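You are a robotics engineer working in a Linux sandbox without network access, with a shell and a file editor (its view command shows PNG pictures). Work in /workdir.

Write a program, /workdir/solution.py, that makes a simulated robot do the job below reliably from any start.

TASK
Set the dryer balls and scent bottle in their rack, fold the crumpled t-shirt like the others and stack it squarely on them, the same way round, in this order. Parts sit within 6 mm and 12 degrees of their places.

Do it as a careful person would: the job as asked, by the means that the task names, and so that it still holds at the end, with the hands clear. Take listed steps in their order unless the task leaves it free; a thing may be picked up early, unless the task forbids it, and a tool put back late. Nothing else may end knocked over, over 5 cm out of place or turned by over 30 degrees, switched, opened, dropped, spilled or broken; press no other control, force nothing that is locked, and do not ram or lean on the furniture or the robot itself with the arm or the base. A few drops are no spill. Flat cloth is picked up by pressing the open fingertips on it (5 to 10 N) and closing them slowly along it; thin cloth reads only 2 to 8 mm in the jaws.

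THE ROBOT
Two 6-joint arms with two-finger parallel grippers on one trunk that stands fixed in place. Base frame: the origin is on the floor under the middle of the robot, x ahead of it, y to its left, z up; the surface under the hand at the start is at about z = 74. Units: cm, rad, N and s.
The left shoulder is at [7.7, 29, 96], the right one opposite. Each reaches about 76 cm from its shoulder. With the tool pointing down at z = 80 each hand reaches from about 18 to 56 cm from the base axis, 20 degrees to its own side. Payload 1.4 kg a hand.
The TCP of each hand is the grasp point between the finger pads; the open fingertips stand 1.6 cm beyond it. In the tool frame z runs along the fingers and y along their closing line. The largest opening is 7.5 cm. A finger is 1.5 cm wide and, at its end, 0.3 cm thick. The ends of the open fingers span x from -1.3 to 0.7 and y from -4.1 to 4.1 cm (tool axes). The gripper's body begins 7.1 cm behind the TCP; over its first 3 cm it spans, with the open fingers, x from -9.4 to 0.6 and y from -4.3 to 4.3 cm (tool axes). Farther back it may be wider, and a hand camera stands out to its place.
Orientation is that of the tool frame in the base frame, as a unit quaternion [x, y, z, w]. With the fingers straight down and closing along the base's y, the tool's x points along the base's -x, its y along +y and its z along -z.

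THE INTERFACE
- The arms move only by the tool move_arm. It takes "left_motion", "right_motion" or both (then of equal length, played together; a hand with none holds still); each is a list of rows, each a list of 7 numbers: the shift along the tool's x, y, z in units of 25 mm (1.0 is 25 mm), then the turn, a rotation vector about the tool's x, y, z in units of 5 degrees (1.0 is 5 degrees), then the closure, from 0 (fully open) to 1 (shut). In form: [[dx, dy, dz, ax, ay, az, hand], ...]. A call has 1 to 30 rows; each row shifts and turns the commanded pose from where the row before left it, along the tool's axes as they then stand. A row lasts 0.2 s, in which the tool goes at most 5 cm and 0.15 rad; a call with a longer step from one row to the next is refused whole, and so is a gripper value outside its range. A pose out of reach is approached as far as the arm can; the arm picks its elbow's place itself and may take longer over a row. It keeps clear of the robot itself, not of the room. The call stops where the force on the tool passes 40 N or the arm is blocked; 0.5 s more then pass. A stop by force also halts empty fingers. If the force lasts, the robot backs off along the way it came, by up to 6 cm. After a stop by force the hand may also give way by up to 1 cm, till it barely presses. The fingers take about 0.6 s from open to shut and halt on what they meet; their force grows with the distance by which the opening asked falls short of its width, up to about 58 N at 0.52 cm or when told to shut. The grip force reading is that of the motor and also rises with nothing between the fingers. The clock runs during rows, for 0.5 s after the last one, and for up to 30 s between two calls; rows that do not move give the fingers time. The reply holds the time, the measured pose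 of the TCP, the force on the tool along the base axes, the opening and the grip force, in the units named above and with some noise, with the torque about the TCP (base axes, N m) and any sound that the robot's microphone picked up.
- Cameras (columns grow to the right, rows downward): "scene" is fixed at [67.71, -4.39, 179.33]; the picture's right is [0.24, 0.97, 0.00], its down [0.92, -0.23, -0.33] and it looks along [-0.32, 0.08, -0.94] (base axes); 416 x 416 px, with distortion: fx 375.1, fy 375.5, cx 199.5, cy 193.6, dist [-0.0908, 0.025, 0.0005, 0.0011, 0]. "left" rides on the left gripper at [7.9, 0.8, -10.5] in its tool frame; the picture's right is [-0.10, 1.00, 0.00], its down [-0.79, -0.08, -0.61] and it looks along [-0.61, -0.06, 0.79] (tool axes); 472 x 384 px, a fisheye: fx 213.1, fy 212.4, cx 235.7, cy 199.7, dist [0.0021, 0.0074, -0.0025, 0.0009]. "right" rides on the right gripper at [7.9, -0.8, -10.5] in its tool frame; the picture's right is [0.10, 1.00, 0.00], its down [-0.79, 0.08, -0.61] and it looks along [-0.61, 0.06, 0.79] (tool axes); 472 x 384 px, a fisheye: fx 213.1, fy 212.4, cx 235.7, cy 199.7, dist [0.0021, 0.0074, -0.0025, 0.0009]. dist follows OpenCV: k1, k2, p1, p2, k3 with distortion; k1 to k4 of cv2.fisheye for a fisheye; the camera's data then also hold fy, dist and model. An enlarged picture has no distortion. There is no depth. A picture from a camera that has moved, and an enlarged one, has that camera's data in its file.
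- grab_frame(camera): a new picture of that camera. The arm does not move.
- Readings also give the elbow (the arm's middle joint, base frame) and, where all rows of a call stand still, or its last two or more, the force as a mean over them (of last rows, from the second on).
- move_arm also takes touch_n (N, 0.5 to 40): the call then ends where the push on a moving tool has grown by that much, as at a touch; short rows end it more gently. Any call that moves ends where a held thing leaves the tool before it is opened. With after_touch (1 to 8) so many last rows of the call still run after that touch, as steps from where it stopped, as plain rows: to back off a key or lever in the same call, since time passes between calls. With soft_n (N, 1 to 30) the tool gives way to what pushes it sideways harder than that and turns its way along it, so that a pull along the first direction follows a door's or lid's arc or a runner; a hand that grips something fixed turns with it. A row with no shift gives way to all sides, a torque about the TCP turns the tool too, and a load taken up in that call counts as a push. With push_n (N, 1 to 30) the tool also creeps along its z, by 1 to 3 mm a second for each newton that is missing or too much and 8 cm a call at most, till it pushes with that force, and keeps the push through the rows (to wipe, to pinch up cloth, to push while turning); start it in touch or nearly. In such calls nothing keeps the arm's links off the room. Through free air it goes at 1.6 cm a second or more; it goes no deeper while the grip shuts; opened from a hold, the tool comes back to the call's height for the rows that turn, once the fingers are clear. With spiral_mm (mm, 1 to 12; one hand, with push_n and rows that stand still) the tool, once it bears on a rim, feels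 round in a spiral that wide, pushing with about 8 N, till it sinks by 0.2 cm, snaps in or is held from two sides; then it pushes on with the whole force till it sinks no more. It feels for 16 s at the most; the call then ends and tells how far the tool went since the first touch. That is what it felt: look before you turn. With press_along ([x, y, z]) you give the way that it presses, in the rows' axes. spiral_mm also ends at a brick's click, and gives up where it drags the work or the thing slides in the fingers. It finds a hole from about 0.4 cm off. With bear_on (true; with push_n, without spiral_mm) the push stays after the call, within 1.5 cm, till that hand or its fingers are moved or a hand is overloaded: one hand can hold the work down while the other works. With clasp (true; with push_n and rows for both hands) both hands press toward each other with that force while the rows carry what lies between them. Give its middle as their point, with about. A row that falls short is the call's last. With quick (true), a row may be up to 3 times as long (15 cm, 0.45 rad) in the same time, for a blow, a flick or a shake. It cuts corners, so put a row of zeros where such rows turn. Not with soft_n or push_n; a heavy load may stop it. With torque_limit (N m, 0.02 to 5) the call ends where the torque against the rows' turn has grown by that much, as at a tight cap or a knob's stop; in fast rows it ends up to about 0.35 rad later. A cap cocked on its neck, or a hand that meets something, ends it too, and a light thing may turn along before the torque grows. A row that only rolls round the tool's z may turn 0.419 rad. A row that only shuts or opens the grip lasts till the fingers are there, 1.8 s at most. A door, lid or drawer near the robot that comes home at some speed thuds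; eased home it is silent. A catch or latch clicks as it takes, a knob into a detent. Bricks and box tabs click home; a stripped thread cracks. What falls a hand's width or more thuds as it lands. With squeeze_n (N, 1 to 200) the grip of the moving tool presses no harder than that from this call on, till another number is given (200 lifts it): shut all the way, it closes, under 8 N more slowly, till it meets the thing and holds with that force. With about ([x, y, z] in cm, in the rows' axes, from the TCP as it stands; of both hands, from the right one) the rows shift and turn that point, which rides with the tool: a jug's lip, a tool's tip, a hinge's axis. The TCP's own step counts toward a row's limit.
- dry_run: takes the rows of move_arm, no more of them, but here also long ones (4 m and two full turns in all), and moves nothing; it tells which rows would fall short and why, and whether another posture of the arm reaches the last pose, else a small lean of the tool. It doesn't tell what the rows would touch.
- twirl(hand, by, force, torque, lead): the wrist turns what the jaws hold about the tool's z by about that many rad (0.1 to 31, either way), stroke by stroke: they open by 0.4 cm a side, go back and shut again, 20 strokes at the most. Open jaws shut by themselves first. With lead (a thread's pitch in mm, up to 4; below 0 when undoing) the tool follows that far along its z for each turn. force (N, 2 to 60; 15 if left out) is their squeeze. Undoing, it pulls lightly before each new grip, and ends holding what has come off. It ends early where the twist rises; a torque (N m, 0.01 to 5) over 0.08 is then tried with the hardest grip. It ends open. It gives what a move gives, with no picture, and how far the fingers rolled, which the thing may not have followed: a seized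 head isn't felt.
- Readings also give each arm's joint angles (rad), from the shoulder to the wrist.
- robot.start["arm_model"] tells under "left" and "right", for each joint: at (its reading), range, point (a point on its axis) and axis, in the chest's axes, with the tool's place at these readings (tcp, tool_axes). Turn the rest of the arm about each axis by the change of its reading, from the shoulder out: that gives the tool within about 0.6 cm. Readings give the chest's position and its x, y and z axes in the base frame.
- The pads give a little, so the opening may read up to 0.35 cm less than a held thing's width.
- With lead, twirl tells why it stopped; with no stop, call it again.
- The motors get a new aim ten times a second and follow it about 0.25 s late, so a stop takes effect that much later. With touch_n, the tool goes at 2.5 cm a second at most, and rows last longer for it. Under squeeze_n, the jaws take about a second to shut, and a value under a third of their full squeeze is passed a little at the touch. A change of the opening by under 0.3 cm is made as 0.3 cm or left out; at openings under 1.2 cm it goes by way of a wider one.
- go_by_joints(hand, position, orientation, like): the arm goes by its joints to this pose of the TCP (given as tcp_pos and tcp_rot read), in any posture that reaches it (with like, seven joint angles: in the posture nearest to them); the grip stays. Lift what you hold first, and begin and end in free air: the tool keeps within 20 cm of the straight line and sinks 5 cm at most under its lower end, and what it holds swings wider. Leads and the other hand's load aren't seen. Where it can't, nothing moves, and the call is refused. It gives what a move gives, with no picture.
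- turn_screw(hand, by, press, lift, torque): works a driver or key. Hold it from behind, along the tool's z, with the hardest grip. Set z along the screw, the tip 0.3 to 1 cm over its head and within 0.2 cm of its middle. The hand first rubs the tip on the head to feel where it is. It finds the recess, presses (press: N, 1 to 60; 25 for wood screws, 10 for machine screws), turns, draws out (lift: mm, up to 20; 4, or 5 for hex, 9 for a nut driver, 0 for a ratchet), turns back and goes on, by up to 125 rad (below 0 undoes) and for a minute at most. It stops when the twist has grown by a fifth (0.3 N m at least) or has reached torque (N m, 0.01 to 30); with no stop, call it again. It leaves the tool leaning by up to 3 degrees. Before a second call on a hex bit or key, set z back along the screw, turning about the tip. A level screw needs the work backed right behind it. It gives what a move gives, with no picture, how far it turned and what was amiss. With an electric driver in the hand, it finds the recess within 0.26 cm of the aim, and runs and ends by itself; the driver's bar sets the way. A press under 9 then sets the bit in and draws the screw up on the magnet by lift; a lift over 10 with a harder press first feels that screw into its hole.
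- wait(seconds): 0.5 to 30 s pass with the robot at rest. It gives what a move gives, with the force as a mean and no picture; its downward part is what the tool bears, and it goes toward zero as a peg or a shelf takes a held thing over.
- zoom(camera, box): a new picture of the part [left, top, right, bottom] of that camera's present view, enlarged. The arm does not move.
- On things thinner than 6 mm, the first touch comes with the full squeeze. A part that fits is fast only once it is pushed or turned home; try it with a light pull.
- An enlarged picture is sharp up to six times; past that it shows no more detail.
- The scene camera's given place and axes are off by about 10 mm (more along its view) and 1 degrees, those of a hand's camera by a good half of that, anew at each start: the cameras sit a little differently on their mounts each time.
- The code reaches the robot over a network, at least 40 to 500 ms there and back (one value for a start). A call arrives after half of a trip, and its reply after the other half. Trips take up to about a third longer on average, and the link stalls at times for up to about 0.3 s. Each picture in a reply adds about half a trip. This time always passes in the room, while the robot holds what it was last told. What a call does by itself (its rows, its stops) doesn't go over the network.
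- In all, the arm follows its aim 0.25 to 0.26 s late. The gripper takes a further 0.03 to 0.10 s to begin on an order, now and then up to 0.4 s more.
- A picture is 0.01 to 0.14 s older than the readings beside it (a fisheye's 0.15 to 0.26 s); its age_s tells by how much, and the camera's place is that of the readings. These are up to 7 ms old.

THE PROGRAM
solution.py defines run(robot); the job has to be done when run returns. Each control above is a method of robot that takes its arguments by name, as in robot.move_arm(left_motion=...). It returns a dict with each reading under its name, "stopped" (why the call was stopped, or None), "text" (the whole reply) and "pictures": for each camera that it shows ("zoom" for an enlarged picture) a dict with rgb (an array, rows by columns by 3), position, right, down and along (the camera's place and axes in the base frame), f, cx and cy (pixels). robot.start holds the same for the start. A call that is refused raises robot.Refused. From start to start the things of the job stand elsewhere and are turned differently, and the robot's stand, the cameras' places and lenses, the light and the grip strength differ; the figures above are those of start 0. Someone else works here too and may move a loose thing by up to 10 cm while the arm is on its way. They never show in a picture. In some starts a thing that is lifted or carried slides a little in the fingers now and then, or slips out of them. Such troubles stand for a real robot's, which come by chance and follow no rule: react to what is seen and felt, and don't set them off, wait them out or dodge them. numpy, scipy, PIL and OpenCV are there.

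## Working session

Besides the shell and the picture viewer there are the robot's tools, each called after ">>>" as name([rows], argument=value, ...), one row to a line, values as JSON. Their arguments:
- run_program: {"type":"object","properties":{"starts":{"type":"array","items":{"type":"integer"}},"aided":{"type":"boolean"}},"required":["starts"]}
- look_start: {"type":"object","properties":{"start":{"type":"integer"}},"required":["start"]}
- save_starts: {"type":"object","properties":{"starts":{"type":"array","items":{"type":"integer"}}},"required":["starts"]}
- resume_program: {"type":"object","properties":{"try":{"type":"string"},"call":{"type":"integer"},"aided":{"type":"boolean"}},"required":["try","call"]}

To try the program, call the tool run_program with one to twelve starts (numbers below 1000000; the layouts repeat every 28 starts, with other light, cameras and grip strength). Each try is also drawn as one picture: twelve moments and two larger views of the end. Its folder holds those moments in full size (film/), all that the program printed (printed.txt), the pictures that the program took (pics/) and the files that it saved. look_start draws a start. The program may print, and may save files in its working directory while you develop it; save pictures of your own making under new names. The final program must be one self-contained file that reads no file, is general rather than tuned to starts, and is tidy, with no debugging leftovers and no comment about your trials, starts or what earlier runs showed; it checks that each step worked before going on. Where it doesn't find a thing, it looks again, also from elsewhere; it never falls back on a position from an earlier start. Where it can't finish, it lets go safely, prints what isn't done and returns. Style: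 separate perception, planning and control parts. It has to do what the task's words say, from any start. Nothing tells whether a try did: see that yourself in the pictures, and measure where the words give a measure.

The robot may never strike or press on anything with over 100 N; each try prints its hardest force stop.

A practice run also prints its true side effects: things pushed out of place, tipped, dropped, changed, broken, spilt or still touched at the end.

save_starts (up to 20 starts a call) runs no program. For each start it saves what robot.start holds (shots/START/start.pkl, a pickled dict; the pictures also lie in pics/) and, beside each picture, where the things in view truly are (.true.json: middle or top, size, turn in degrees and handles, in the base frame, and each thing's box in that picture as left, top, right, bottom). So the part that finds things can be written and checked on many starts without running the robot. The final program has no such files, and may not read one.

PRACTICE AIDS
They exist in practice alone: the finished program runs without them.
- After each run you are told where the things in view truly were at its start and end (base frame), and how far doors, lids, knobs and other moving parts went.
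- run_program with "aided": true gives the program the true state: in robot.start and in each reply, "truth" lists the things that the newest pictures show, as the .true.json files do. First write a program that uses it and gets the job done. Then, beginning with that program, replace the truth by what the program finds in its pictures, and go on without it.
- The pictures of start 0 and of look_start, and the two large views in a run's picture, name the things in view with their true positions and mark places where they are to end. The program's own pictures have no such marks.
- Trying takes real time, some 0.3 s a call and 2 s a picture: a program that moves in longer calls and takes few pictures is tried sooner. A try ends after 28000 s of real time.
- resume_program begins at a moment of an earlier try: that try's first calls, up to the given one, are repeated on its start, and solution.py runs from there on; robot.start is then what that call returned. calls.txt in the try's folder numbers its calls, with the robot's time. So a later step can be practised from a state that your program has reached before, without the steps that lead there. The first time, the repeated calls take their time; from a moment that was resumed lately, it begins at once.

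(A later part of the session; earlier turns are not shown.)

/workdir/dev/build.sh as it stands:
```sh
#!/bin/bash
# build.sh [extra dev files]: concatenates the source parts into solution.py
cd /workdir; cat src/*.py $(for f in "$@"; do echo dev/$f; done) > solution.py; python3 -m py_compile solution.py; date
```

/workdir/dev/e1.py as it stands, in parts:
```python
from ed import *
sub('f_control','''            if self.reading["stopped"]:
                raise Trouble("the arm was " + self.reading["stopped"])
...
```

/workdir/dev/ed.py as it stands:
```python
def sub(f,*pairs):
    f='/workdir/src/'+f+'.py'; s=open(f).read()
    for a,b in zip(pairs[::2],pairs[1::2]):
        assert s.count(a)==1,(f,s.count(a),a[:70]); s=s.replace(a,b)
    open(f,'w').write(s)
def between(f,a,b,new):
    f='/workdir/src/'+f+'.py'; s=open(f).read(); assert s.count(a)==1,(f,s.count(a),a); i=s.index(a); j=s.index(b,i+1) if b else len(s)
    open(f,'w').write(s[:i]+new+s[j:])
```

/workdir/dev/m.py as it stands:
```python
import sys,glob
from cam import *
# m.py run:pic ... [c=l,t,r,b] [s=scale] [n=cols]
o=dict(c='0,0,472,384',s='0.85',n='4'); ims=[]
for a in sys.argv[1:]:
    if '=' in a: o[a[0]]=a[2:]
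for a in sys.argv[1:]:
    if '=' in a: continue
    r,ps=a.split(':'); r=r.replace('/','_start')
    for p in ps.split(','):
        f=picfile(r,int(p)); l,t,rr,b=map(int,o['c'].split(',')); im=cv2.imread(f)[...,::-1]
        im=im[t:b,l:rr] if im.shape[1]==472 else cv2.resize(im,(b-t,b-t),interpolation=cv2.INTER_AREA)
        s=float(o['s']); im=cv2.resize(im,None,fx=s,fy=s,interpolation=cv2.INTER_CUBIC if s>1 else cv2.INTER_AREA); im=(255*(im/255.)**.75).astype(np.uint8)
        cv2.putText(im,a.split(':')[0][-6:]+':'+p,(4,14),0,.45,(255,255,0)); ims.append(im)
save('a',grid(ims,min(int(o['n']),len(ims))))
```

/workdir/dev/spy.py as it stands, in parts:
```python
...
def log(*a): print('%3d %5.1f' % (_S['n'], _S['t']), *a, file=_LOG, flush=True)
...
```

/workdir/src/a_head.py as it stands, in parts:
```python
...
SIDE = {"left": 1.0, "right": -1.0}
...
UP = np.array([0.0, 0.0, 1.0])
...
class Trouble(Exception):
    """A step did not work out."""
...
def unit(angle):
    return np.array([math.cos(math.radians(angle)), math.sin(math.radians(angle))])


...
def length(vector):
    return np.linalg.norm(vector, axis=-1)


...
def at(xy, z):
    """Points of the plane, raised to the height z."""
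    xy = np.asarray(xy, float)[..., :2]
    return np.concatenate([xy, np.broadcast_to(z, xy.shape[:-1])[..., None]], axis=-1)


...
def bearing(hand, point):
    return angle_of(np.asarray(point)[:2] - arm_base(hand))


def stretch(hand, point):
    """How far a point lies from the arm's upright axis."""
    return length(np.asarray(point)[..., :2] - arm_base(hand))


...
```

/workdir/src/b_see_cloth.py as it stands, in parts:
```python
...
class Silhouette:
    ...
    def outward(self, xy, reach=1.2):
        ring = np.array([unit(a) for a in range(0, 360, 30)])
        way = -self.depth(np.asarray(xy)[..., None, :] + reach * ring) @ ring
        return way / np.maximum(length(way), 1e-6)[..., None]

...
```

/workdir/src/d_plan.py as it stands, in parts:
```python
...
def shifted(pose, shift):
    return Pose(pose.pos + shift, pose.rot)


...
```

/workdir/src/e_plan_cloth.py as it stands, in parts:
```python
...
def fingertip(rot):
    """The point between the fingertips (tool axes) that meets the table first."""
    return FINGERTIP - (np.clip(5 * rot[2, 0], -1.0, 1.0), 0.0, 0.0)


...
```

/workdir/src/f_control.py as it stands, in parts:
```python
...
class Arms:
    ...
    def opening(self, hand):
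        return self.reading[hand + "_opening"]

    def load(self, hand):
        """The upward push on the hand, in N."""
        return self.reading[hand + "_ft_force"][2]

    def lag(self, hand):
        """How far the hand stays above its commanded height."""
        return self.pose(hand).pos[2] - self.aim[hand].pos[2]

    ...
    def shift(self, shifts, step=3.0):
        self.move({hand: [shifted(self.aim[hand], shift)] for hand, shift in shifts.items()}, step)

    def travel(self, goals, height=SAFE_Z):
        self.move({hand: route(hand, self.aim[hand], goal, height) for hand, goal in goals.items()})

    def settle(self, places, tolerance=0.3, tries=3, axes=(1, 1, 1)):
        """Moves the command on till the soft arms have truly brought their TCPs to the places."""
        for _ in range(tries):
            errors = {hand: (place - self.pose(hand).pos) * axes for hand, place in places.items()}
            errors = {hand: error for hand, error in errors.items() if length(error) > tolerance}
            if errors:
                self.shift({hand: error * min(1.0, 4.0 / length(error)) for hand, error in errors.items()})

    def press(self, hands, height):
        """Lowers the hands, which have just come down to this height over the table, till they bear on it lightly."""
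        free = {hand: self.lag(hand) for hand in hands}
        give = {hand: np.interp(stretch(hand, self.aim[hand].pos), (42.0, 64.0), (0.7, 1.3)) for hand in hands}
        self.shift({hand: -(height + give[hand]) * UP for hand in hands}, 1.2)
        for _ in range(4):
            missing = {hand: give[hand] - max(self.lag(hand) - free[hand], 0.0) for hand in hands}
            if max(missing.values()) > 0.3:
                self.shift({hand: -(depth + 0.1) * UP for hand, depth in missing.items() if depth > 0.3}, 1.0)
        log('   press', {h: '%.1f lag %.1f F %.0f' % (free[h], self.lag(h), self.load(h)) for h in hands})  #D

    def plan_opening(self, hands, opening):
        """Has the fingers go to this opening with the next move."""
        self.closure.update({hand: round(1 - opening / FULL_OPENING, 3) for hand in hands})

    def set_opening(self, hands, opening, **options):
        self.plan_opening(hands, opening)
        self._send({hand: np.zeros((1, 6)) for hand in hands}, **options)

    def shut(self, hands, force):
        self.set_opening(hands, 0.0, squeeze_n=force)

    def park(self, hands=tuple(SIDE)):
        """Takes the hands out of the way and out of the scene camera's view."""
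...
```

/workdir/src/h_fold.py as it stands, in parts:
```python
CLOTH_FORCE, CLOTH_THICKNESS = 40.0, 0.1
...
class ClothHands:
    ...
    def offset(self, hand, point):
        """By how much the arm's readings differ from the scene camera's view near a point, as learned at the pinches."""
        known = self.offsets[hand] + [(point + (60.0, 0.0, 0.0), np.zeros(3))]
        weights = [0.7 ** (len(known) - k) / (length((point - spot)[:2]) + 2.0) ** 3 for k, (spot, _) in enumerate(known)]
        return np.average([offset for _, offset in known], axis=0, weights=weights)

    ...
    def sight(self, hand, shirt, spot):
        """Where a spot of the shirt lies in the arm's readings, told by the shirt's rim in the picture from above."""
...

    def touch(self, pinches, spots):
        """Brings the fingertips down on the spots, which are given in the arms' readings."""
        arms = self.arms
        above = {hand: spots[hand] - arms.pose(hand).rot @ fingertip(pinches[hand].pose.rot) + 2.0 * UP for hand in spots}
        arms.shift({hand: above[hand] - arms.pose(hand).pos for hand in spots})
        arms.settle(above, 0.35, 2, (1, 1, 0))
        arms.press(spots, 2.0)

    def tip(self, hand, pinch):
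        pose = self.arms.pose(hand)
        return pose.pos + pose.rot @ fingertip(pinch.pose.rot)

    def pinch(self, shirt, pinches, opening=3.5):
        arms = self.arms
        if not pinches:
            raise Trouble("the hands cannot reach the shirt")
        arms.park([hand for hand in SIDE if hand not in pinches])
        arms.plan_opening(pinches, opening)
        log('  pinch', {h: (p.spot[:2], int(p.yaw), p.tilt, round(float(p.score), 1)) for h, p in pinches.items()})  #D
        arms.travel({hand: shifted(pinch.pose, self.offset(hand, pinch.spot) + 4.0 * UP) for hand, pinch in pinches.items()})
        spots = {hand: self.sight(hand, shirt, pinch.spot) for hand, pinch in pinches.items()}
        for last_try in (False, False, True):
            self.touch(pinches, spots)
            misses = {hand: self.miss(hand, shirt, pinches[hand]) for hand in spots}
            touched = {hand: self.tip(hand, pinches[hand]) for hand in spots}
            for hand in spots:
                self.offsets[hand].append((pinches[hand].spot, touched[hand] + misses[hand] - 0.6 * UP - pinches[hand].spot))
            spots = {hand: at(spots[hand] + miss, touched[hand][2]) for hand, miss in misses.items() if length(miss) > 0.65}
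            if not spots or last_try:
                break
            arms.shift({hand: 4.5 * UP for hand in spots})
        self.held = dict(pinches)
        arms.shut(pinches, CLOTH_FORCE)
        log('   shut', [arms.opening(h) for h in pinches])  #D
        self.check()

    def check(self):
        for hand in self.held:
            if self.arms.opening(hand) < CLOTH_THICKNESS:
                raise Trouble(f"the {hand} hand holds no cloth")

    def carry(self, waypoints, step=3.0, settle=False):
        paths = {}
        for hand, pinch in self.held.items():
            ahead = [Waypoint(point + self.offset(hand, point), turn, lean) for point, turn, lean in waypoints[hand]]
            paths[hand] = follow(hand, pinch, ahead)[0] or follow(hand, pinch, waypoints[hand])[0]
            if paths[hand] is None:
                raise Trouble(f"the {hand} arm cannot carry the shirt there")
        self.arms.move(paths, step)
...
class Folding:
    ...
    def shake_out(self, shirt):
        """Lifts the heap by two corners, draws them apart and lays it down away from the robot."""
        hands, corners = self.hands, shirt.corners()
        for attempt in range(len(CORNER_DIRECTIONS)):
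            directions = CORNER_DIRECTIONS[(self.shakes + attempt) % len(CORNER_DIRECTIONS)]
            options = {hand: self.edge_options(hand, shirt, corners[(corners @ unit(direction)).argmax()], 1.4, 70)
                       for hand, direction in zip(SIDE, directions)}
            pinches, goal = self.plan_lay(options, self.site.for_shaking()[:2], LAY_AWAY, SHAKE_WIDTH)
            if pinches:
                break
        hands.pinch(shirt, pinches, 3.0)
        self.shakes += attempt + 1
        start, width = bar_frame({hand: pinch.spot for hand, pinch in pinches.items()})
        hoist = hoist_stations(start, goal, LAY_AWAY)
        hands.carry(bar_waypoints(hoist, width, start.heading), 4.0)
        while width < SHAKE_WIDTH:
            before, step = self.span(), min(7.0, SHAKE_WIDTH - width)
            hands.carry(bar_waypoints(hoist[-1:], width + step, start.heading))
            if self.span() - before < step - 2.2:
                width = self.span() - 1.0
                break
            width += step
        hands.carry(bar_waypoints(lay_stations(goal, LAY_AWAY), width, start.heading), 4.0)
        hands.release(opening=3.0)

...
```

View /workdir/view/a.png

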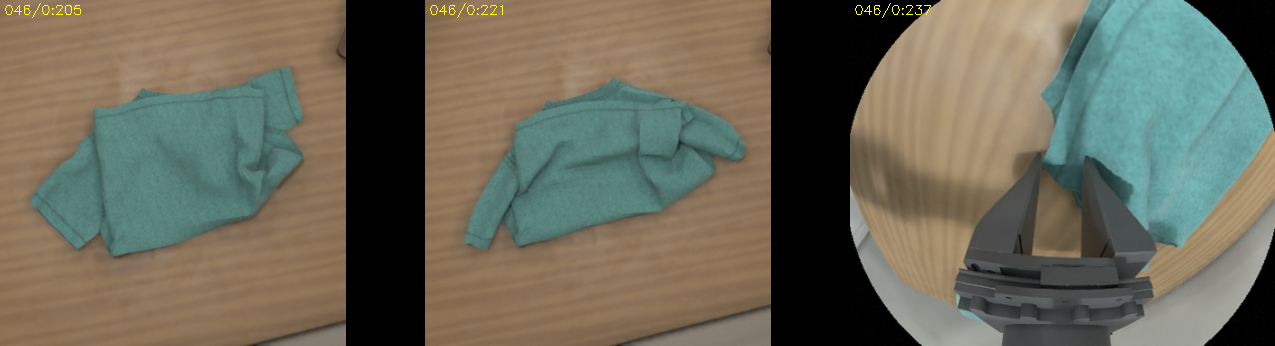

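View /workdir/runs/046_start0/film.png

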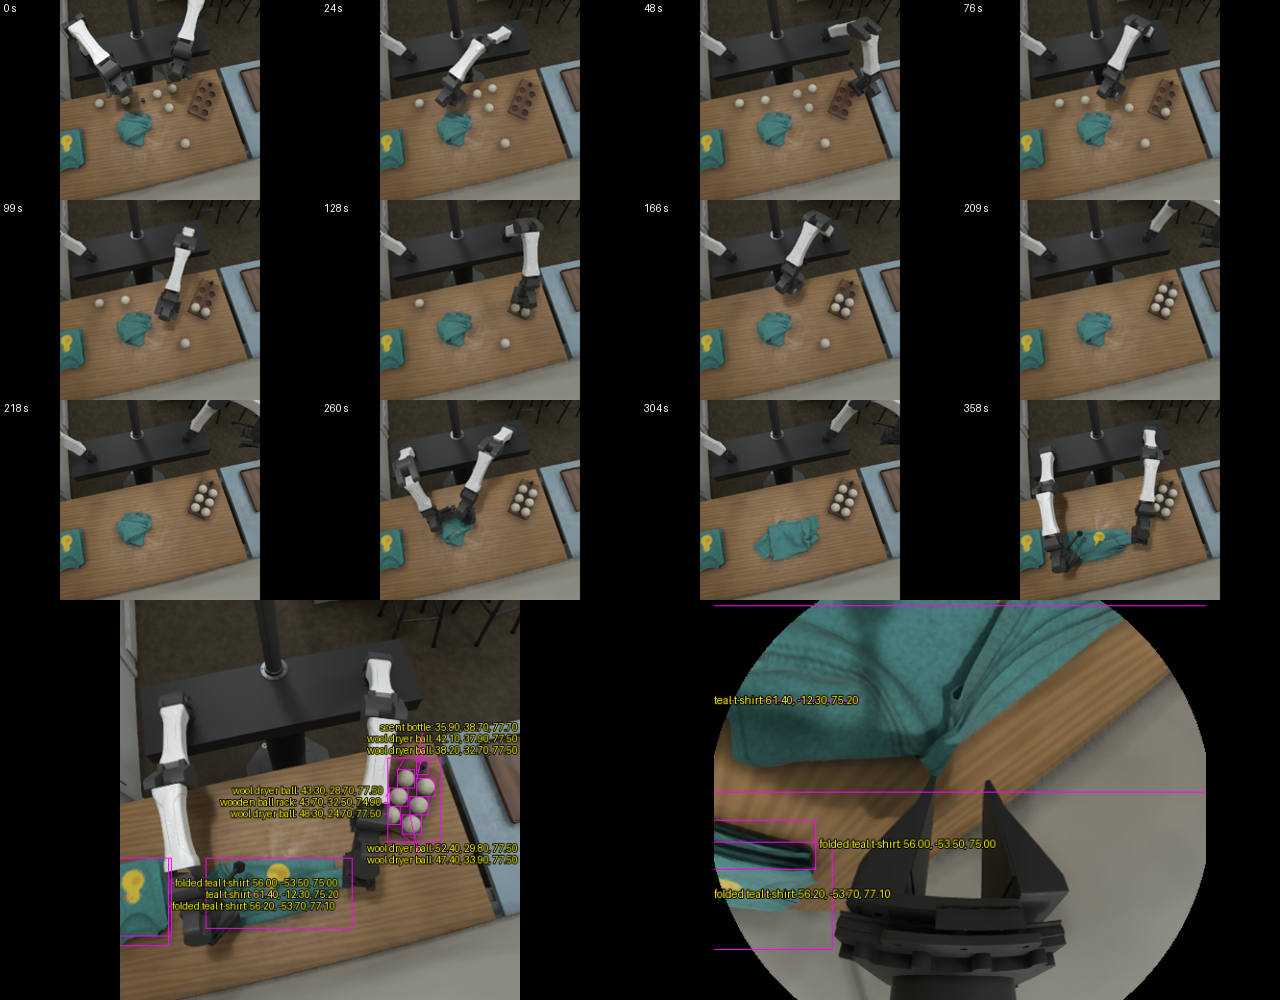

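```bash
cd /workdir/dev && cat > e2.py <<'EOF'
from ed import *
between('f_control','    def press(','    def plan_opening(','''    def press(self, hands, height):
        """Lowers the hands, which have just come down to this height over the table, till they bear on it with some 6 N.

        A far arm is softer, and its hand would slide outward."""
        free = {hand: self.lag(hand) for hand in hands}
        give = {hand: np.interp(stretch(hand, self.aim[hand].pos), (40.0, 54.0), (1.1, 1.6)) for hand in hands}
        inward = {hand: np.interp(stretch(hand, self.aim[hand].pos), (45.0, 66.0), (0.0, -0.8)) for hand in hands}
        self.shift({hand: at(inward[hand] * unit(bearing(hand, self.aim[hand].pos)), -height - give[hand]) for hand in hands}, 1.2)
        for _ in range(4):
            missing = {hand: give[hand] - max(self.lag(hand) - free[hand], 0.0) for hand in hands}
            if max(missing.values()) > 0.4:
                self.shift({hand: -(depth + 0.1) * UP for hand, depth in missing.items() if depth > 0.4}, 1.0)
        log('   press', {h: '%.1f lag %.1f F %.0f' % (free[h], self.lag(h), self.load(h)) for h in hands})  #D

''')
between('h_fold','    def touch(','    def check(','''    def tip(self, hand, pinch):
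        pose = self.arms.pose(hand)
        return pose.pos + pose.rot @ fingertip(pinch.pose.rot)

    def touch(self, shirt, pinches, aims):
        """Brings the fingertips down on their spots. Mends the aims, which are in the arms' readings, where they miss."""
        arms, hands = self.arms, list(aims)
        for last_try in (False, False, True):
            above = {hand: arms.pose(hand).pos - self.tip(hand, pinches[hand]) + aims[hand] + 2.0 * UP for hand in hands}
            arms.shift({hand: above[hand] - arms.pose(hand).pos for hand in hands})
            arms.settle(above, 0.35, 2, (1, 1, 0))
            arms.press(hands, 2.0)
            for hand in hands[:]:
                miss, tip, spot = self.miss(hand, shirt, pinches[hand]), self.tip(hand, pinches[hand]), pinches[hand].spot
                self.offsets[hand].append((spot, tip + miss - 0.4 * UP - spot))
                aims[hand] = at(aims[hand] + miss, tip[2])
                if length(miss) < 0.65 or last_try:
                    hands.remove(hand)
            if not hands:
                return
            arms.shift({hand: (3.2 + arms.lag(hand)) * UP for hand in hands})

    def pinch(self, shirt, pinches, opening=3.5):
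        arms = self.arms
        if not pinches:
            raise Trouble("the hands cannot reach the shirt")
        arms.park([hand for hand in SIDE if hand not in pinches])
        arms.plan_opening(pinches, opening)
        log('  pinch', {h: (p.spot[:2], int(p.yaw), p.tilt, round(float(p.score), 1)) for h, p in pinches.items()})  #D
        arms.travel({hand: shifted(pinch.pose, self.offset(hand, pinch.spot) + 4.0 * UP) for hand, pinch in pinches.items()})
        aims = {hand: self.sight(hand, shirt, pinch.spot) for hand, pinch in pinches.items()}
        self.held = dict(pinches)
        for wider in (0.5, 1.2, None):
            self.touch(shirt, pinches, aims)
            arms.shut(aims, CLOTH_FORCE)
            log('   shut', [arms.opening(h) for h in aims])  #D
            aims = {hand: aim for hand, aim in aims.items() if arms.opening(hand) < CLOTH_THICKNESS}
            if not aims or not wider:
                break
            arms.shift({hand: (3.2 + arms.lag(hand)) * UP for hand in aims})
            arms.set_opening(aims, opening + wider)
        self.check()

''')
sub('h_fold','.argmax()], 1.4, 70)','.argmax()], 0.9, 50)')
EOF
python3 e2.py; cd ..; dev/build.sh spy.py
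```

```text
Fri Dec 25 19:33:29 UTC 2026
```

>>> run_program(starts=[14,0,4,20,6,11], aided=true)

```text
start 14: the program ran to its end; ended at 354 s after 223 calls; force stops 0; side effects: none; picture: runs/048_start14/film.png
truly, at the start (base frame, cm): wooden ball rack middle [55.9, 34.9, 74.9], turned 93.0 degrees; wool dryer ball middle [47.6, 3.8, 76.6], turned -4.0 degrees; wool dryer ball middle [67.3, 3.4, 76.6], turned -174.0 degrees; wool dryer ball middle [53.1, 21.6, 76.6], turned 3.0 degrees; wool dryer ball middle [41.5, 19.9, 76.6], turned 33.0 degrees; wool dryer ball middle [43.2, -5.8, 76.6], turned 35.0 degrees; wool dryer ball middle [35.1, -21.6, 76.6], turned -111.0 degrees; scent bottle middle [42.5, -15.3, 77.2], turned 22.0 degrees; teal t-shirt middle [57.2, -14.0, 76.2], its own corners (two of the hem, then the upper outer ends) [[52.1, -16.4, 74.3], [57.6, -13.4, 74.2], [60.4, -20.2, 74.1], [52.8, -2.5, 74.1]], the middle of its top edge [61.7, -10.5, 74.2], 22% lying open
truly, at the end (base frame, cm): wooden ball rack middle [55.9, 34.9, 74.9], turned 93.0 degrees; wool dryer ball middle [57.7, 38.3, 77.5], turned 64.0 degrees; wool dryer ball middle [51.6, 31.4, 77.5], turned -153.0 degrees; wool dryer ball middle [64.6, 32.0, 77.5], turned -12.0 degrees; wool dryer ball middle [64.2, 38.6, 77.5], turned 74.0 degrees; wool dryer ball middle [58.1, 31.7, 77.5], turned 41.0 degrees; wool dryer ball middle [51.2, 38.0, 77.5], turned -48.0 degrees; scent bottle middle [46.0, 34.4, 77.7], turned 105.0 degrees; teal t-shirt middle [52.4, -3.4, 74.7], its own corners (two of the hem, then the upper outer ends) [[55.9, -17.7, 75.2], [51.4, -19.9, 75.3], [35.6, -7.8, 74.1], [67.5, 15.9, 74.4]], the middle of its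 top edge [42.4, 13.1, 74.2], 74% lying open
Spreading the shirt: the arm fell short of a pose.
Spreading the shirt: the arm fell short of a pose.
Spreading the shirt: the arm fell short of a pose.
Spreading the shirt: the arm fell short of a pose.
Not done: the shirt could not be spread out

start 0: the program ran to its end; ended at 477 s after 304 calls; force stops 0; side effects: none; picture: runs/048_start0/film.png
truly, at the start (base frame, cm): wooden ball rack middle [43.7, 32.5, 74.9], turned 52.0 degrees; wool dryer ball middle [33.1, 14.4, 76.6], turned 109.0 degrees; wool dryer ball middle [34.1, -15.7, 76.6], turned -49.0 degrees; wool dryer ball middle [44.7, 9.2, 76.6], turned 97.0 degrees; wool dryer ball middle [67.0, 13.1, 76.6], turned 160.0 degrees; wool dryer ball middle [34.4, 4.3, 76.6], turned -27.0 degrees; wool dryer ball middle [32.4, -31.6, 76.6], turned 64.0 degrees; scent bottle middle [36.9, -5.1, 77.2], turned -6.0 degrees; teal t-shirt middle [52.2, -14.0, 76.2], its own corners (two of the hem, then the upper outer ends) [[47.1, -16.4, 74.3], [52.6, -13.4, 74.2], [55.4, -20.2, 74.1], [47.8, -2.5, 74.1]], the middle of its top edge [56.7, -10.5, 74.2], 22% lying open
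truly, at the end (base frame, cm): wooden ball rack middle [43.7, 32.5, 74.9], turned 52.0 degrees; wool dryer ball middle [52.5, 29.8, 77.5], turned 120.0 degrees; wool dryer ball middle [42.2, 37.8, 77.5], turned -33.0 degrees; wool dryer ball middle [47.4, 33.9, 77.6], turned 83.0 degrees; wool dryer ball middle [38.2, 32.7, 77.5], turned 141.0 degrees; wool dryer ball middle [48.4, 24.7, 77.5], turned 77.0 degrees; wool dryer ball middle [43.3, 28.7, 77.5], turned 155.0 degrees; scent bottle middle [35.9, 38.7, 77.7], turned 61.0 degrees; teal t-shirt middle [55.3, -51.4, 79.3], its own corners (two of the hem, then the upper outer ends) [[60.1, -47.6, 78.8], [60.5, -56.1, 79.1], [57.8, -55.6, 79.4], [58.0, -43.6, 78.4]], the middle of its top edge [69.0, -49.9, 77.2], 30% lying open; wooden tray middle [45.0, 73.0, 75.1], turned -90.0 degrees; folded teal t-shirt middle [56.2, -53.7, 77.1], turned -91.0 degrees; folded teal t-shirt middle [56.0, -53.5, 75.0], turned -93.0 degrees
Racking a ball: the ball is not where it was.
Done.

start 4: the program ran to its end; ended at 396 s after 273 calls; force stops 0; side effects: none; picture: runs/048_start4/film.png
truly, at the start (base frame, cm): wooden ball rack middle [31.6, 39.9, 74.9], turned 31.0 degrees; wool dryer ball middle [28.4, 10.7, 76.6], turned -80.0 degrees; wool dryer ball middle [25.9, 20.0, 76.6], turned 52.0 degrees; wool dryer ball middle [44.1, 11.3, 76.6], turned -127.0 degrees; wool dryer ball middle [49.4, 26.0, 76.6], turned -148.0 degrees; wool dryer ball middle [26.2, -24.3, 76.6], turned 19.0 degrees; wool dryer ball middle [28.2, -0.2, 76.6], turned -133.0 degrees; scent bottle middle [26.8, -11.7, 77.2], turned 144.0 degrees; teal t-shirt middle [40.2, -0.9, 76.2], its own corners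 (two of the hem, then the upper outer ends) [[34.8, -1.9, 74.3], [40.8, -0.4, 74.2], [41.8, -7.7, 74.1], [38.9, 11.4, 74.2]], the middle of its top edge [45.5, 1.4, 74.2], 21% lying open
truly, at the end (base frame, cm): wooden ball rack middle [31.0, 40.3, 74.9], turned 32.0 degrees; wool dryer ball middle [32.8, 31.3, 77.5], turned -30.0 degrees; wool dryer ball middle [31.3, 45.9, 77.5], turned 66.0 degrees; wool dryer ball middle [34.9, 40.3, 77.5], turned 123.0 degrees; wool dryer ball middle [38.3, 34.8, 77.5], turned -124.0 degrees; wool dryer ball middle [25.8, 42.3, 77.5], turned -78.0 degrees; wool dryer ball middle [29.2, 36.7, 77.5], turned 13.0 degrees; scent bottle middle [25.6, 48.8, 77.7], turned -149.0 degrees; teal t-shirt middle [29.7, 0.5, 75.6], its own corners (two of the hem, then the upper outer ends) [[30.9, 6.5, 74.2], [29.7, -6.1, 74.2], [30.2, -12.6, 74.1], [24.8, 6.8, 78.8]], the middle of its top edge [41.8, 6.0, 74.7], 37% lying open; wooden tray middle [35.0, 83.0, 75.1], turned -90.0 degrees; folded teal t-shirt middle [49.2, -39.5, 77.1], turned -74.0 degrees; folded teal t-shirt middle [49.1, -38.7, 75.0], turned -76.0 degrees
Racking a ball: the ball is not where it was.
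Racking a ball: the ball is not where it was.
Spreading the shirt: the arm was stopped in row 4 (right hand): the arm was blocked.
Spreading the shirt: the left arm cannot carry the shirt there.
Spreading the shirt: the left hand holds no cloth.
Spreading the shirt: the hands cannot reach the shirt.
Spreading the shirt: the hands cannot reach the shirt.
Not done: the shirt could not be spread out

start 20: the program ran to its end; ended at 412 s after 309 calls; force stops 1, the hardest at 40 N; side effects: none; picture: runs/048_start20/film.png
truly, at the start (base frame, cm): wooden ball rack middle [42.1, 14.5, 74.9], turned -78.0 degrees; wool dryer ball middle [22.3, 9.9, 76.6], turned -114.0 degrees; wool dryer ball middle [39.6, -1.9, 76.6], turned 14.0 degrees; wool dryer ball middle [48.8, 0.4, 76.6], turned 49.0 degrees; wool dryer ball middle [27.7, -15.3, 76.6], turned -73.0 degrees; wool dryer ball middle [25.5, -7.5, 76.6], turned -98.0 degrees; wool dryer ball middle [21.4, -28.4, 76.6], turned -167.0 degrees; scent bottle middle [31.5, -30.8, 77.2], turned -88.0 degrees; teal t-shirt middle [42.2, -24.0, 76.2], its own corners (two of the hem, then the upper outer ends) [[37.1, -26.4, 74.3], [42.6, -23.4, 74.2], [45.4, -30.2, 74.1], [37.8, -12.5, 74.1]], the middle of its top edge [46.7, -20.5, 74.2], 22% lying open
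truly, at the end (base frame, cm): wooden ball rack middle [41.9, 14.5, 74.9], turned -78.0 degrees; wool dryer ball middle [34.3, 9.6, 77.5], turned -67.0 degrees; wool dryer ball middle [47.0, 12.2, 77.5], turned 93.0 degrees; wool dryer ball middle [45.7, 18.7, 77.5], turned 139.0 degrees; wool dryer ball middle [40.7, 10.9, 77.5], turned 23.0 degrees; wool dryer ball middle [39.3, 17.3, 77.5], turned 2.0 degrees; wool dryer ball middle [33.0, 15.9, 77.5], turned 12.0 degrees; scent bottle middle [51.8, 16.5, 77.7], turned -48.0 degrees; teal t-shirt middle [56.0, -13.3, 75.4], its own corners (two of the hem, then the upper outer ends) [[60.6, -30.0, 74.9], [54.1, -25.0, 74.4], [43.5, -3.9, 74.4], [44.3, -10.0, 74.2]], the middle of its top edge [63.4, 5.8, 75.7], 42% lying open; folded teal t-shirt middle [43.9, -64.2, 77.1], turned -109.0 degrees; folded teal t-shirt middle [43.7, -63.7, 75.0], turned -111.0 degrees
Spreading the shirt: the right hand holds no cloth.
Not done: the shirt could not be spread out

start 6: the program ran to its end; ended at 590 s after 339 calls; force stops 0; side effects: none; picture: runs/048_start6/film.png
truly, at the start (base frame, cm): wooden ball rack middle [36.3, 18.9, 74.9], turned 176.0 degrees; wool dryer ball middle [42.4, -1.5, 76.6], turned 37.0 degrees; wool dryer ball middle [65.2, -1.3, 76.6], turned 160.0 degrees; wool dryer ball middle [54.1, 4.6, 76.6], turned 12.0 degrees; wool dryer ball middle [37.8, -11.1, 76.6], turned 175.0 degrees; wool dryer ball middle [29.0, -20.3, 76.6], turned -143.0 degrees; wool dryer ball middle [45.3, -39.1, 76.6], turned -176.0 degrees; scent bottle middle [36.3, -25.4, 77.2], turned -50.0 degrees; teal t-shirt middle [54.4, -20.8, 76.2], its own corners (two of the hem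, then the upper outer ends) [[49.3, -23.0, 74.3], [54.8, -20.2, 74.2], [57.6, -27.0, 74.1], [50.1, -9.2, 74.2]], the middle of its top edge [59.0, -17.3, 74.2], 22% lying open
truly, at the end (base frame, cm): wooden ball rack middle [36.3, 18.9, 74.9], turned 176.0 degrees; wool dryer ball middle [39.3, 14.1, 77.4], turned 85.0 degrees; wool dryer ball middle [33.6, 27.6, 77.6], turned -103.0 degrees; wool dryer ball middle [40.2, 27.1, 77.5], turned 111.0 degrees; wool dryer ball middle [39.7, 20.6, 77.5], turned 147.0 degrees; wool dryer ball middle [32.6, 14.7, 77.5], turned -51.0 degrees; wool dryer ball middle [33.1, 21.3, 77.5], turned -38.0 degrees; scent bottle middle [35.5, 8.9, 77.7], turned 5.0 degrees; teal t-shirt middle [52.7, -6.7, 74.6], its own corners (two of the hem, then the upper outer ends) [[36.7, -5.9, 74.2], [39.1, -24.8, 74.6], [71.3, -23.4, 75.1], [48.6, 16.5, 74.3]], the middle of its top edge [70.4, 2.6, 74.6], 88% lying open; folded teal t-shirt middle [50.8, -65.0, 77.1], turned -82.0 degrees; folded teal t-shirt middle [50.8, -64.1, 75.0], turned -85.0 degrees
Spreading the shirt: the left hand holds no cloth.
Spreading the shirt: the left hand holds no cloth.
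Not done: the shirt could not be spread out

start 11: the program ran to its end; ended at 440 s after 296 calls; force stops 0; side effects: none; picture: runs/048_start11/film.png
truly, at the start (base frame, cm): wooden ball rack middle [61.0, 17.3, 74.9], turned -113.0 degrees; wool dryer ball middle [32.1, 14.3, 76.6], turned -162.0 degrees; wool dryer ball middle [39.8, 11.0, 76.6], turned -94.0 degrees; wool dryer ball middle [29.9, -7.4, 76.6], turned 8.0 degrees; wool dryer ball middle [41.3, 2.7, 76.6], turned 70.0 degrees; wool dryer ball middle [53.4, -0.5, 76.6], turned -77.0 degrees; wool dryer ball middle [42.6, -26.8, 76.6], turned 177.0 degrees; scent bottle middle [22.0, -0.6, 77.2], turned -113.0 degrees; teal t-shirt middle [50.7, -17.5, 76.2], its own corners (two of the hem, then the upper outer ends) [[45.7, -20.0, 74.3], [51.1, -17.0, 74.2], [54.1, -23.7, 74.1], [46.1, -6.1, 74.2]], the middle of its top edge [55.2, -13.9, 74.2], 22% lying open; folded teal t-shirt middle [52.4, -45.1, 77.1], turned -88.0 degrees; folded teal t-shirt middle [52.2, -44.8, 75.0], turned -91.0 degrees
truly, at the end (base frame, cm): wooden ball rack middle [62.3, 16.9, 74.9], turned -112.0 degrees; wool dryer ball middle [65.1, 12.1, 77.5], turned -92.0 degrees; wool dryer ball middle [59.2, 14.6, 77.5], turned -123.0 degrees; wool dryer ball middle [67.7, 18.2, 77.6], turned 60.0 degrees; wool dryer ball middle [61.6, 20.7, 77.5], turned 111.0 degrees; wool dryer ball middle [55.7, 23.1, 77.5], turned -44.0 degrees; wool dryer ball middle [53.2, 17.1, 77.5], turned -165.0 degrees; scent bottle middle [71.7, 13.1, 77.7], turned -56.0 degrees; teal t-shirt middle [48.6, -9.3, 75.0], its own corners (two of the hem, then the upper outer ends) [[71.1, -4.6, 74.9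], [64.8, -23.6, 74.5], [31.1, -25.7, 74.7], [51.4, 6.1, 74.1]], the middle of its top edge [29.4, -2.4, 74.2], 71% lying open; folded teal t-shirt middle [52.2, -44.8, 75.0], turned -91.0 degrees; folded teal t-shirt middle [52.4, -45.1, 77.1], turned -88.0 degrees
Spreading the shirt: the left arm cannot carry the shirt there.
Spreading the shirt: the left hand holds no cloth.
Spreading the shirt: the left arm cannot reach [27. -1. 82.].
Not done: the shirt could not be spread out
```

```bash
cd /workdir; cat > dev/c.sh <<'EOF'
#!/bin/bash
# c.sh run/start [pattern to drop] : the cloth part of a log, short
sed -n '/ shirt \[/,$p' /workdir/runs/${1/\//_start}/log.txt | grep -vE "${2:-carried|site|sight|press|miss}" | sed -E 's/array\(//g; s/\]\),/]/g; s/ +/ /g; s/np.float64//g; s/ top [0-9.]+ wall [0-9]+//; s/'"'"'//g' | cut -c1-${3:-190}
EOF
chmod +x dev/c.sh; for s in 0 14 ; do echo == $s; dev/c.sh 048/$s; done
```

```text
== 0
159 232.4 shirt [ 50.9 -13.5] area 320 collar [56.6 -6.5] 228 0.50 False TRUE c [ 52.2 -14. 76.2] open 0.22 neck [ 56.7 -10.5 74.2]
160 232.4 pinch {left: ([46.6, -2.9] 5, 12, 0.6), right: ([ 41.3, -15.7] -77, -24, 0.6)}
176 257.2 shut [0.19, 0.19]
187 276.3 shirt [ 51.3 -11.1] area 1245 collar [40.2 6.4] 305 0.15 False TRUE c [ 52.2 -11.3 74.5] open 0.81 neck [40.7 4.7 74.2]
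187 276.3 flat? hem [35.9 45.1 44.4 43.5 30.5] sides [13.5 14.1 12.9 12.1 12.1 10.8 12.9 12.6] area 1245
188 276.3 pinch {left: ([51.8, 9.5] -2, 12, 0.8), right: ([33.3, -3.5] 67, 0, 1.0)}
196 290.6 shut [0.24, 0.19]
203 308.5 shirt [48.8 -4.5] area 1332 collar [26.7 -7.5] 7 0.11 False TRUE c [48.5 -5.2 74.6] open 0.86 neck [28.7 -8.4 74.2]
203 308.5 flat? hem [43.4 42.7 43.1 43.5 44.5] sides [15.7 15.8 15.9 15.8 15.8 15.6 14.8 15.2] area 1332
205 308.5 pinch {left: ([65.9, 11.8] 7, 38, 0.5)}
211 321.9 shut [0.24]
218 333.4 pinch {right: ([ 68.4, -16. ] 7, 44, 0.5)}
226 346.9 shut [0.22]
232 357.4 pinch {left: ([39.5, 10.2] 7, 0, 1.0)}
238 368.5 shut [0.31]
244 379.1 pinch {right: ([ 43. , -22.2] 7, 0, 1.0)}
251 390.6 shut [0.34]
257 400.6 strip [[-7. -7.4 -7.6 -8.2 -8.6 -8.9 -9.3 -9.7]
 [ 8.2 8.5 8.8 9.1 9.6 9.5 9.1 8.6]] TRUE c [49.3 -4.9 75. ] open 0.48 neck [29.2 -7.8 74.2]
260 400.6 pinch {left: ([28.5, 0.4] 227, 24, 0.6), right: ([ 30.1, -13.3] -18, 0, 0.9)}
268 416.2 shut [0.22, 0.31]
270 418.6 hem [32.2 32.1 31.9] [-9.9 9.1] TRUE c [40.1 -6.4 80.8] open 0.40 neck [26.1 -8.5 91.3]
277 435.9 pile [ 56. -54.] 360.3 match 0.88 1.00 TRUE-seen [0.2 0.3] -1.3
280 439.8 trail ends 14.4 off
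280 439.8 pinch {right: ([ 46. , -13.8] -38, 0, 0.9)}
296 461.0 shut [0.36]
303 473.2 end TRUE c [ 55.3 -51.4 79.3] open 0.30 neck [ 69. -49.9 77.2] ON PILE centre [-0.9 2.3] neck [12.7 4. ] corners [ -9.8 -8.1 12.6 -2.6 10.4 11.6 -12.2 9.5] hem [ 3.8 6.2 4.3 -2.3]
304 476.8 PRINT Done.
== 14
170 257.4 shirt [ 56.4 -15. ] area 319 collar [62.1 -8. ] 229 0.51 False TRUE c [ 57.2 -14. 76.2] open 0.22 neck [ 61.7 -10.5 74.2]
171 257.4 pinch {left: ([52.1, -4.3] 1, 31, 0.5), right: ([ 46.8, -17.1] -67, -31, 0.5)}
189 285.9 shut [0.2, 0.2]
200 305.1 shirt [51.8 -3.7] area 1122 collar [42.6 13.5] 300 0.20 False TRUE c [52.4 -3.4 74.7] open 0.74 neck [42.4 13.1 74.2]
200 305.1 flat? hem [31.4 40.4 41.3 42.4 27.6] sides [13.1 12.7 12.2 11.4 11.2 10.5 13. 12.5] area 1122
201 305.1 pinch {left: ([54.5, 15.4] -9, 12, 0.8), right: ([35.1, 4.7] 77, 0, 1.0)}
202 312.2 !! SHORT {right hand out of reach, approached as far as the arm can: row 21 (row 21: the arm would meet the other arm; short by 1.2 cm and 0.035 rad)} {left: [54.2, 14.9, 87.6] rig
202 312.2 PRINT Spreading the shirt: the arm fell short of a pose.
207 319.2 shirt [51.8 -3.7] area 1122 collar [42.6 13.5] 299 0.20 False TRUE c [52.4 -3.4 74.7] open 0.74 neck [42.4 13.1 74.2]
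207 319.2 flat? hem [31.4 40.4 41.3 42.4 27.6] sides [13.1 12.7 12.2 11.4 11.2 10.5 13. 12.5] area 1122
208 319.2 pinch {left: ([54.2, 15.4] -9, 12, 0.8), right: ([35.2, 4.9] 74, 0, 1.0)}
209 326.1 !! SHORT {right hand out of reach, approached as far as the arm can: row 21 (row 21: the arm would meet the other arm; short by 0.8 cm and 0.017 rad)} {left: [54.3, 14.7, 87.3] rig
209 326.1 PRINT Spreading the shirt: the arm fell short of a pose.
214 333.1 shirt [51.8 -3.7] area 1122 collar [42.6 13.5] 299 0.20 False TRUE c [52.4 -3.4 74.7] open 0.74 neck [42.4 13.1 74.2]
214 333.1 flat? hem [31.4 40.4 41.3 42.4 27.6] sides [13.1 12.7 12.2 11.4 11.2 10.5 13. 12.5] area 1122
215 333.1 pinch {left: ([54.5, 15.4] -9, 12, 0.8), right: ([35.1, 4.7] 76, 0, 1.0)}
216 340.1 !! SHORT {right hand out of reach, approached as far as the arm can: row 21 (row 21: the arm would meet the other arm; short by 1.2 cm and 0.035 rad)} {left: [54.3, 14.7, 87.6] rig
216 340.1 PRINT Spreading the shirt: the arm fell short of a pose.
221 347.1 shirt [51.8 -3.7] area 1122 collar [42.6 13.5] 299 0.20 False TRUE c [52.4 -3.4 74.7] open 0.74 neck [42.4 13.1 74.2]
221 347.1 flat? hem [31.4 40.4 41.3 42.4 27.6] sides [13.1 12.7 12.2 11.4 11.2 10.5 13. 12.5] area 1122
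222 347.1 pinch {left: ([54.5, 15.4] -9, 12, 0.8), right: ([35.1, 4.7] 77, 0, 1.0)}
223 353.8 !! SHORT {right hand out of reach, approached as far as the arm can: row 21 (row 21: the arm would meet the other arm; short by 1.1 cm and 0.035 rad)} {left: [54.9, 14.9, 88.1] rig
223 353.8 PRINT Spreading the shirt: the arm fell short of a pose.
223 353.8 PRINT Not done: the shirt could not be spread out
```

```bash
cd /workdir/dev; P() { echo "$1:$(grep -E ' shirt \[' ../runs/${1/\//_start}/log.txt | awk '{print $1}' | head -$2 | paste -sd,)"; }; python3 m.py $(P 048/0 3) $(P 048/14 3) $(P 048/4 4) $(P 048/20 5) $(P 048/6 5) $(P 048/11 5) n=7 s=0.56
```

```text
(no output)
```

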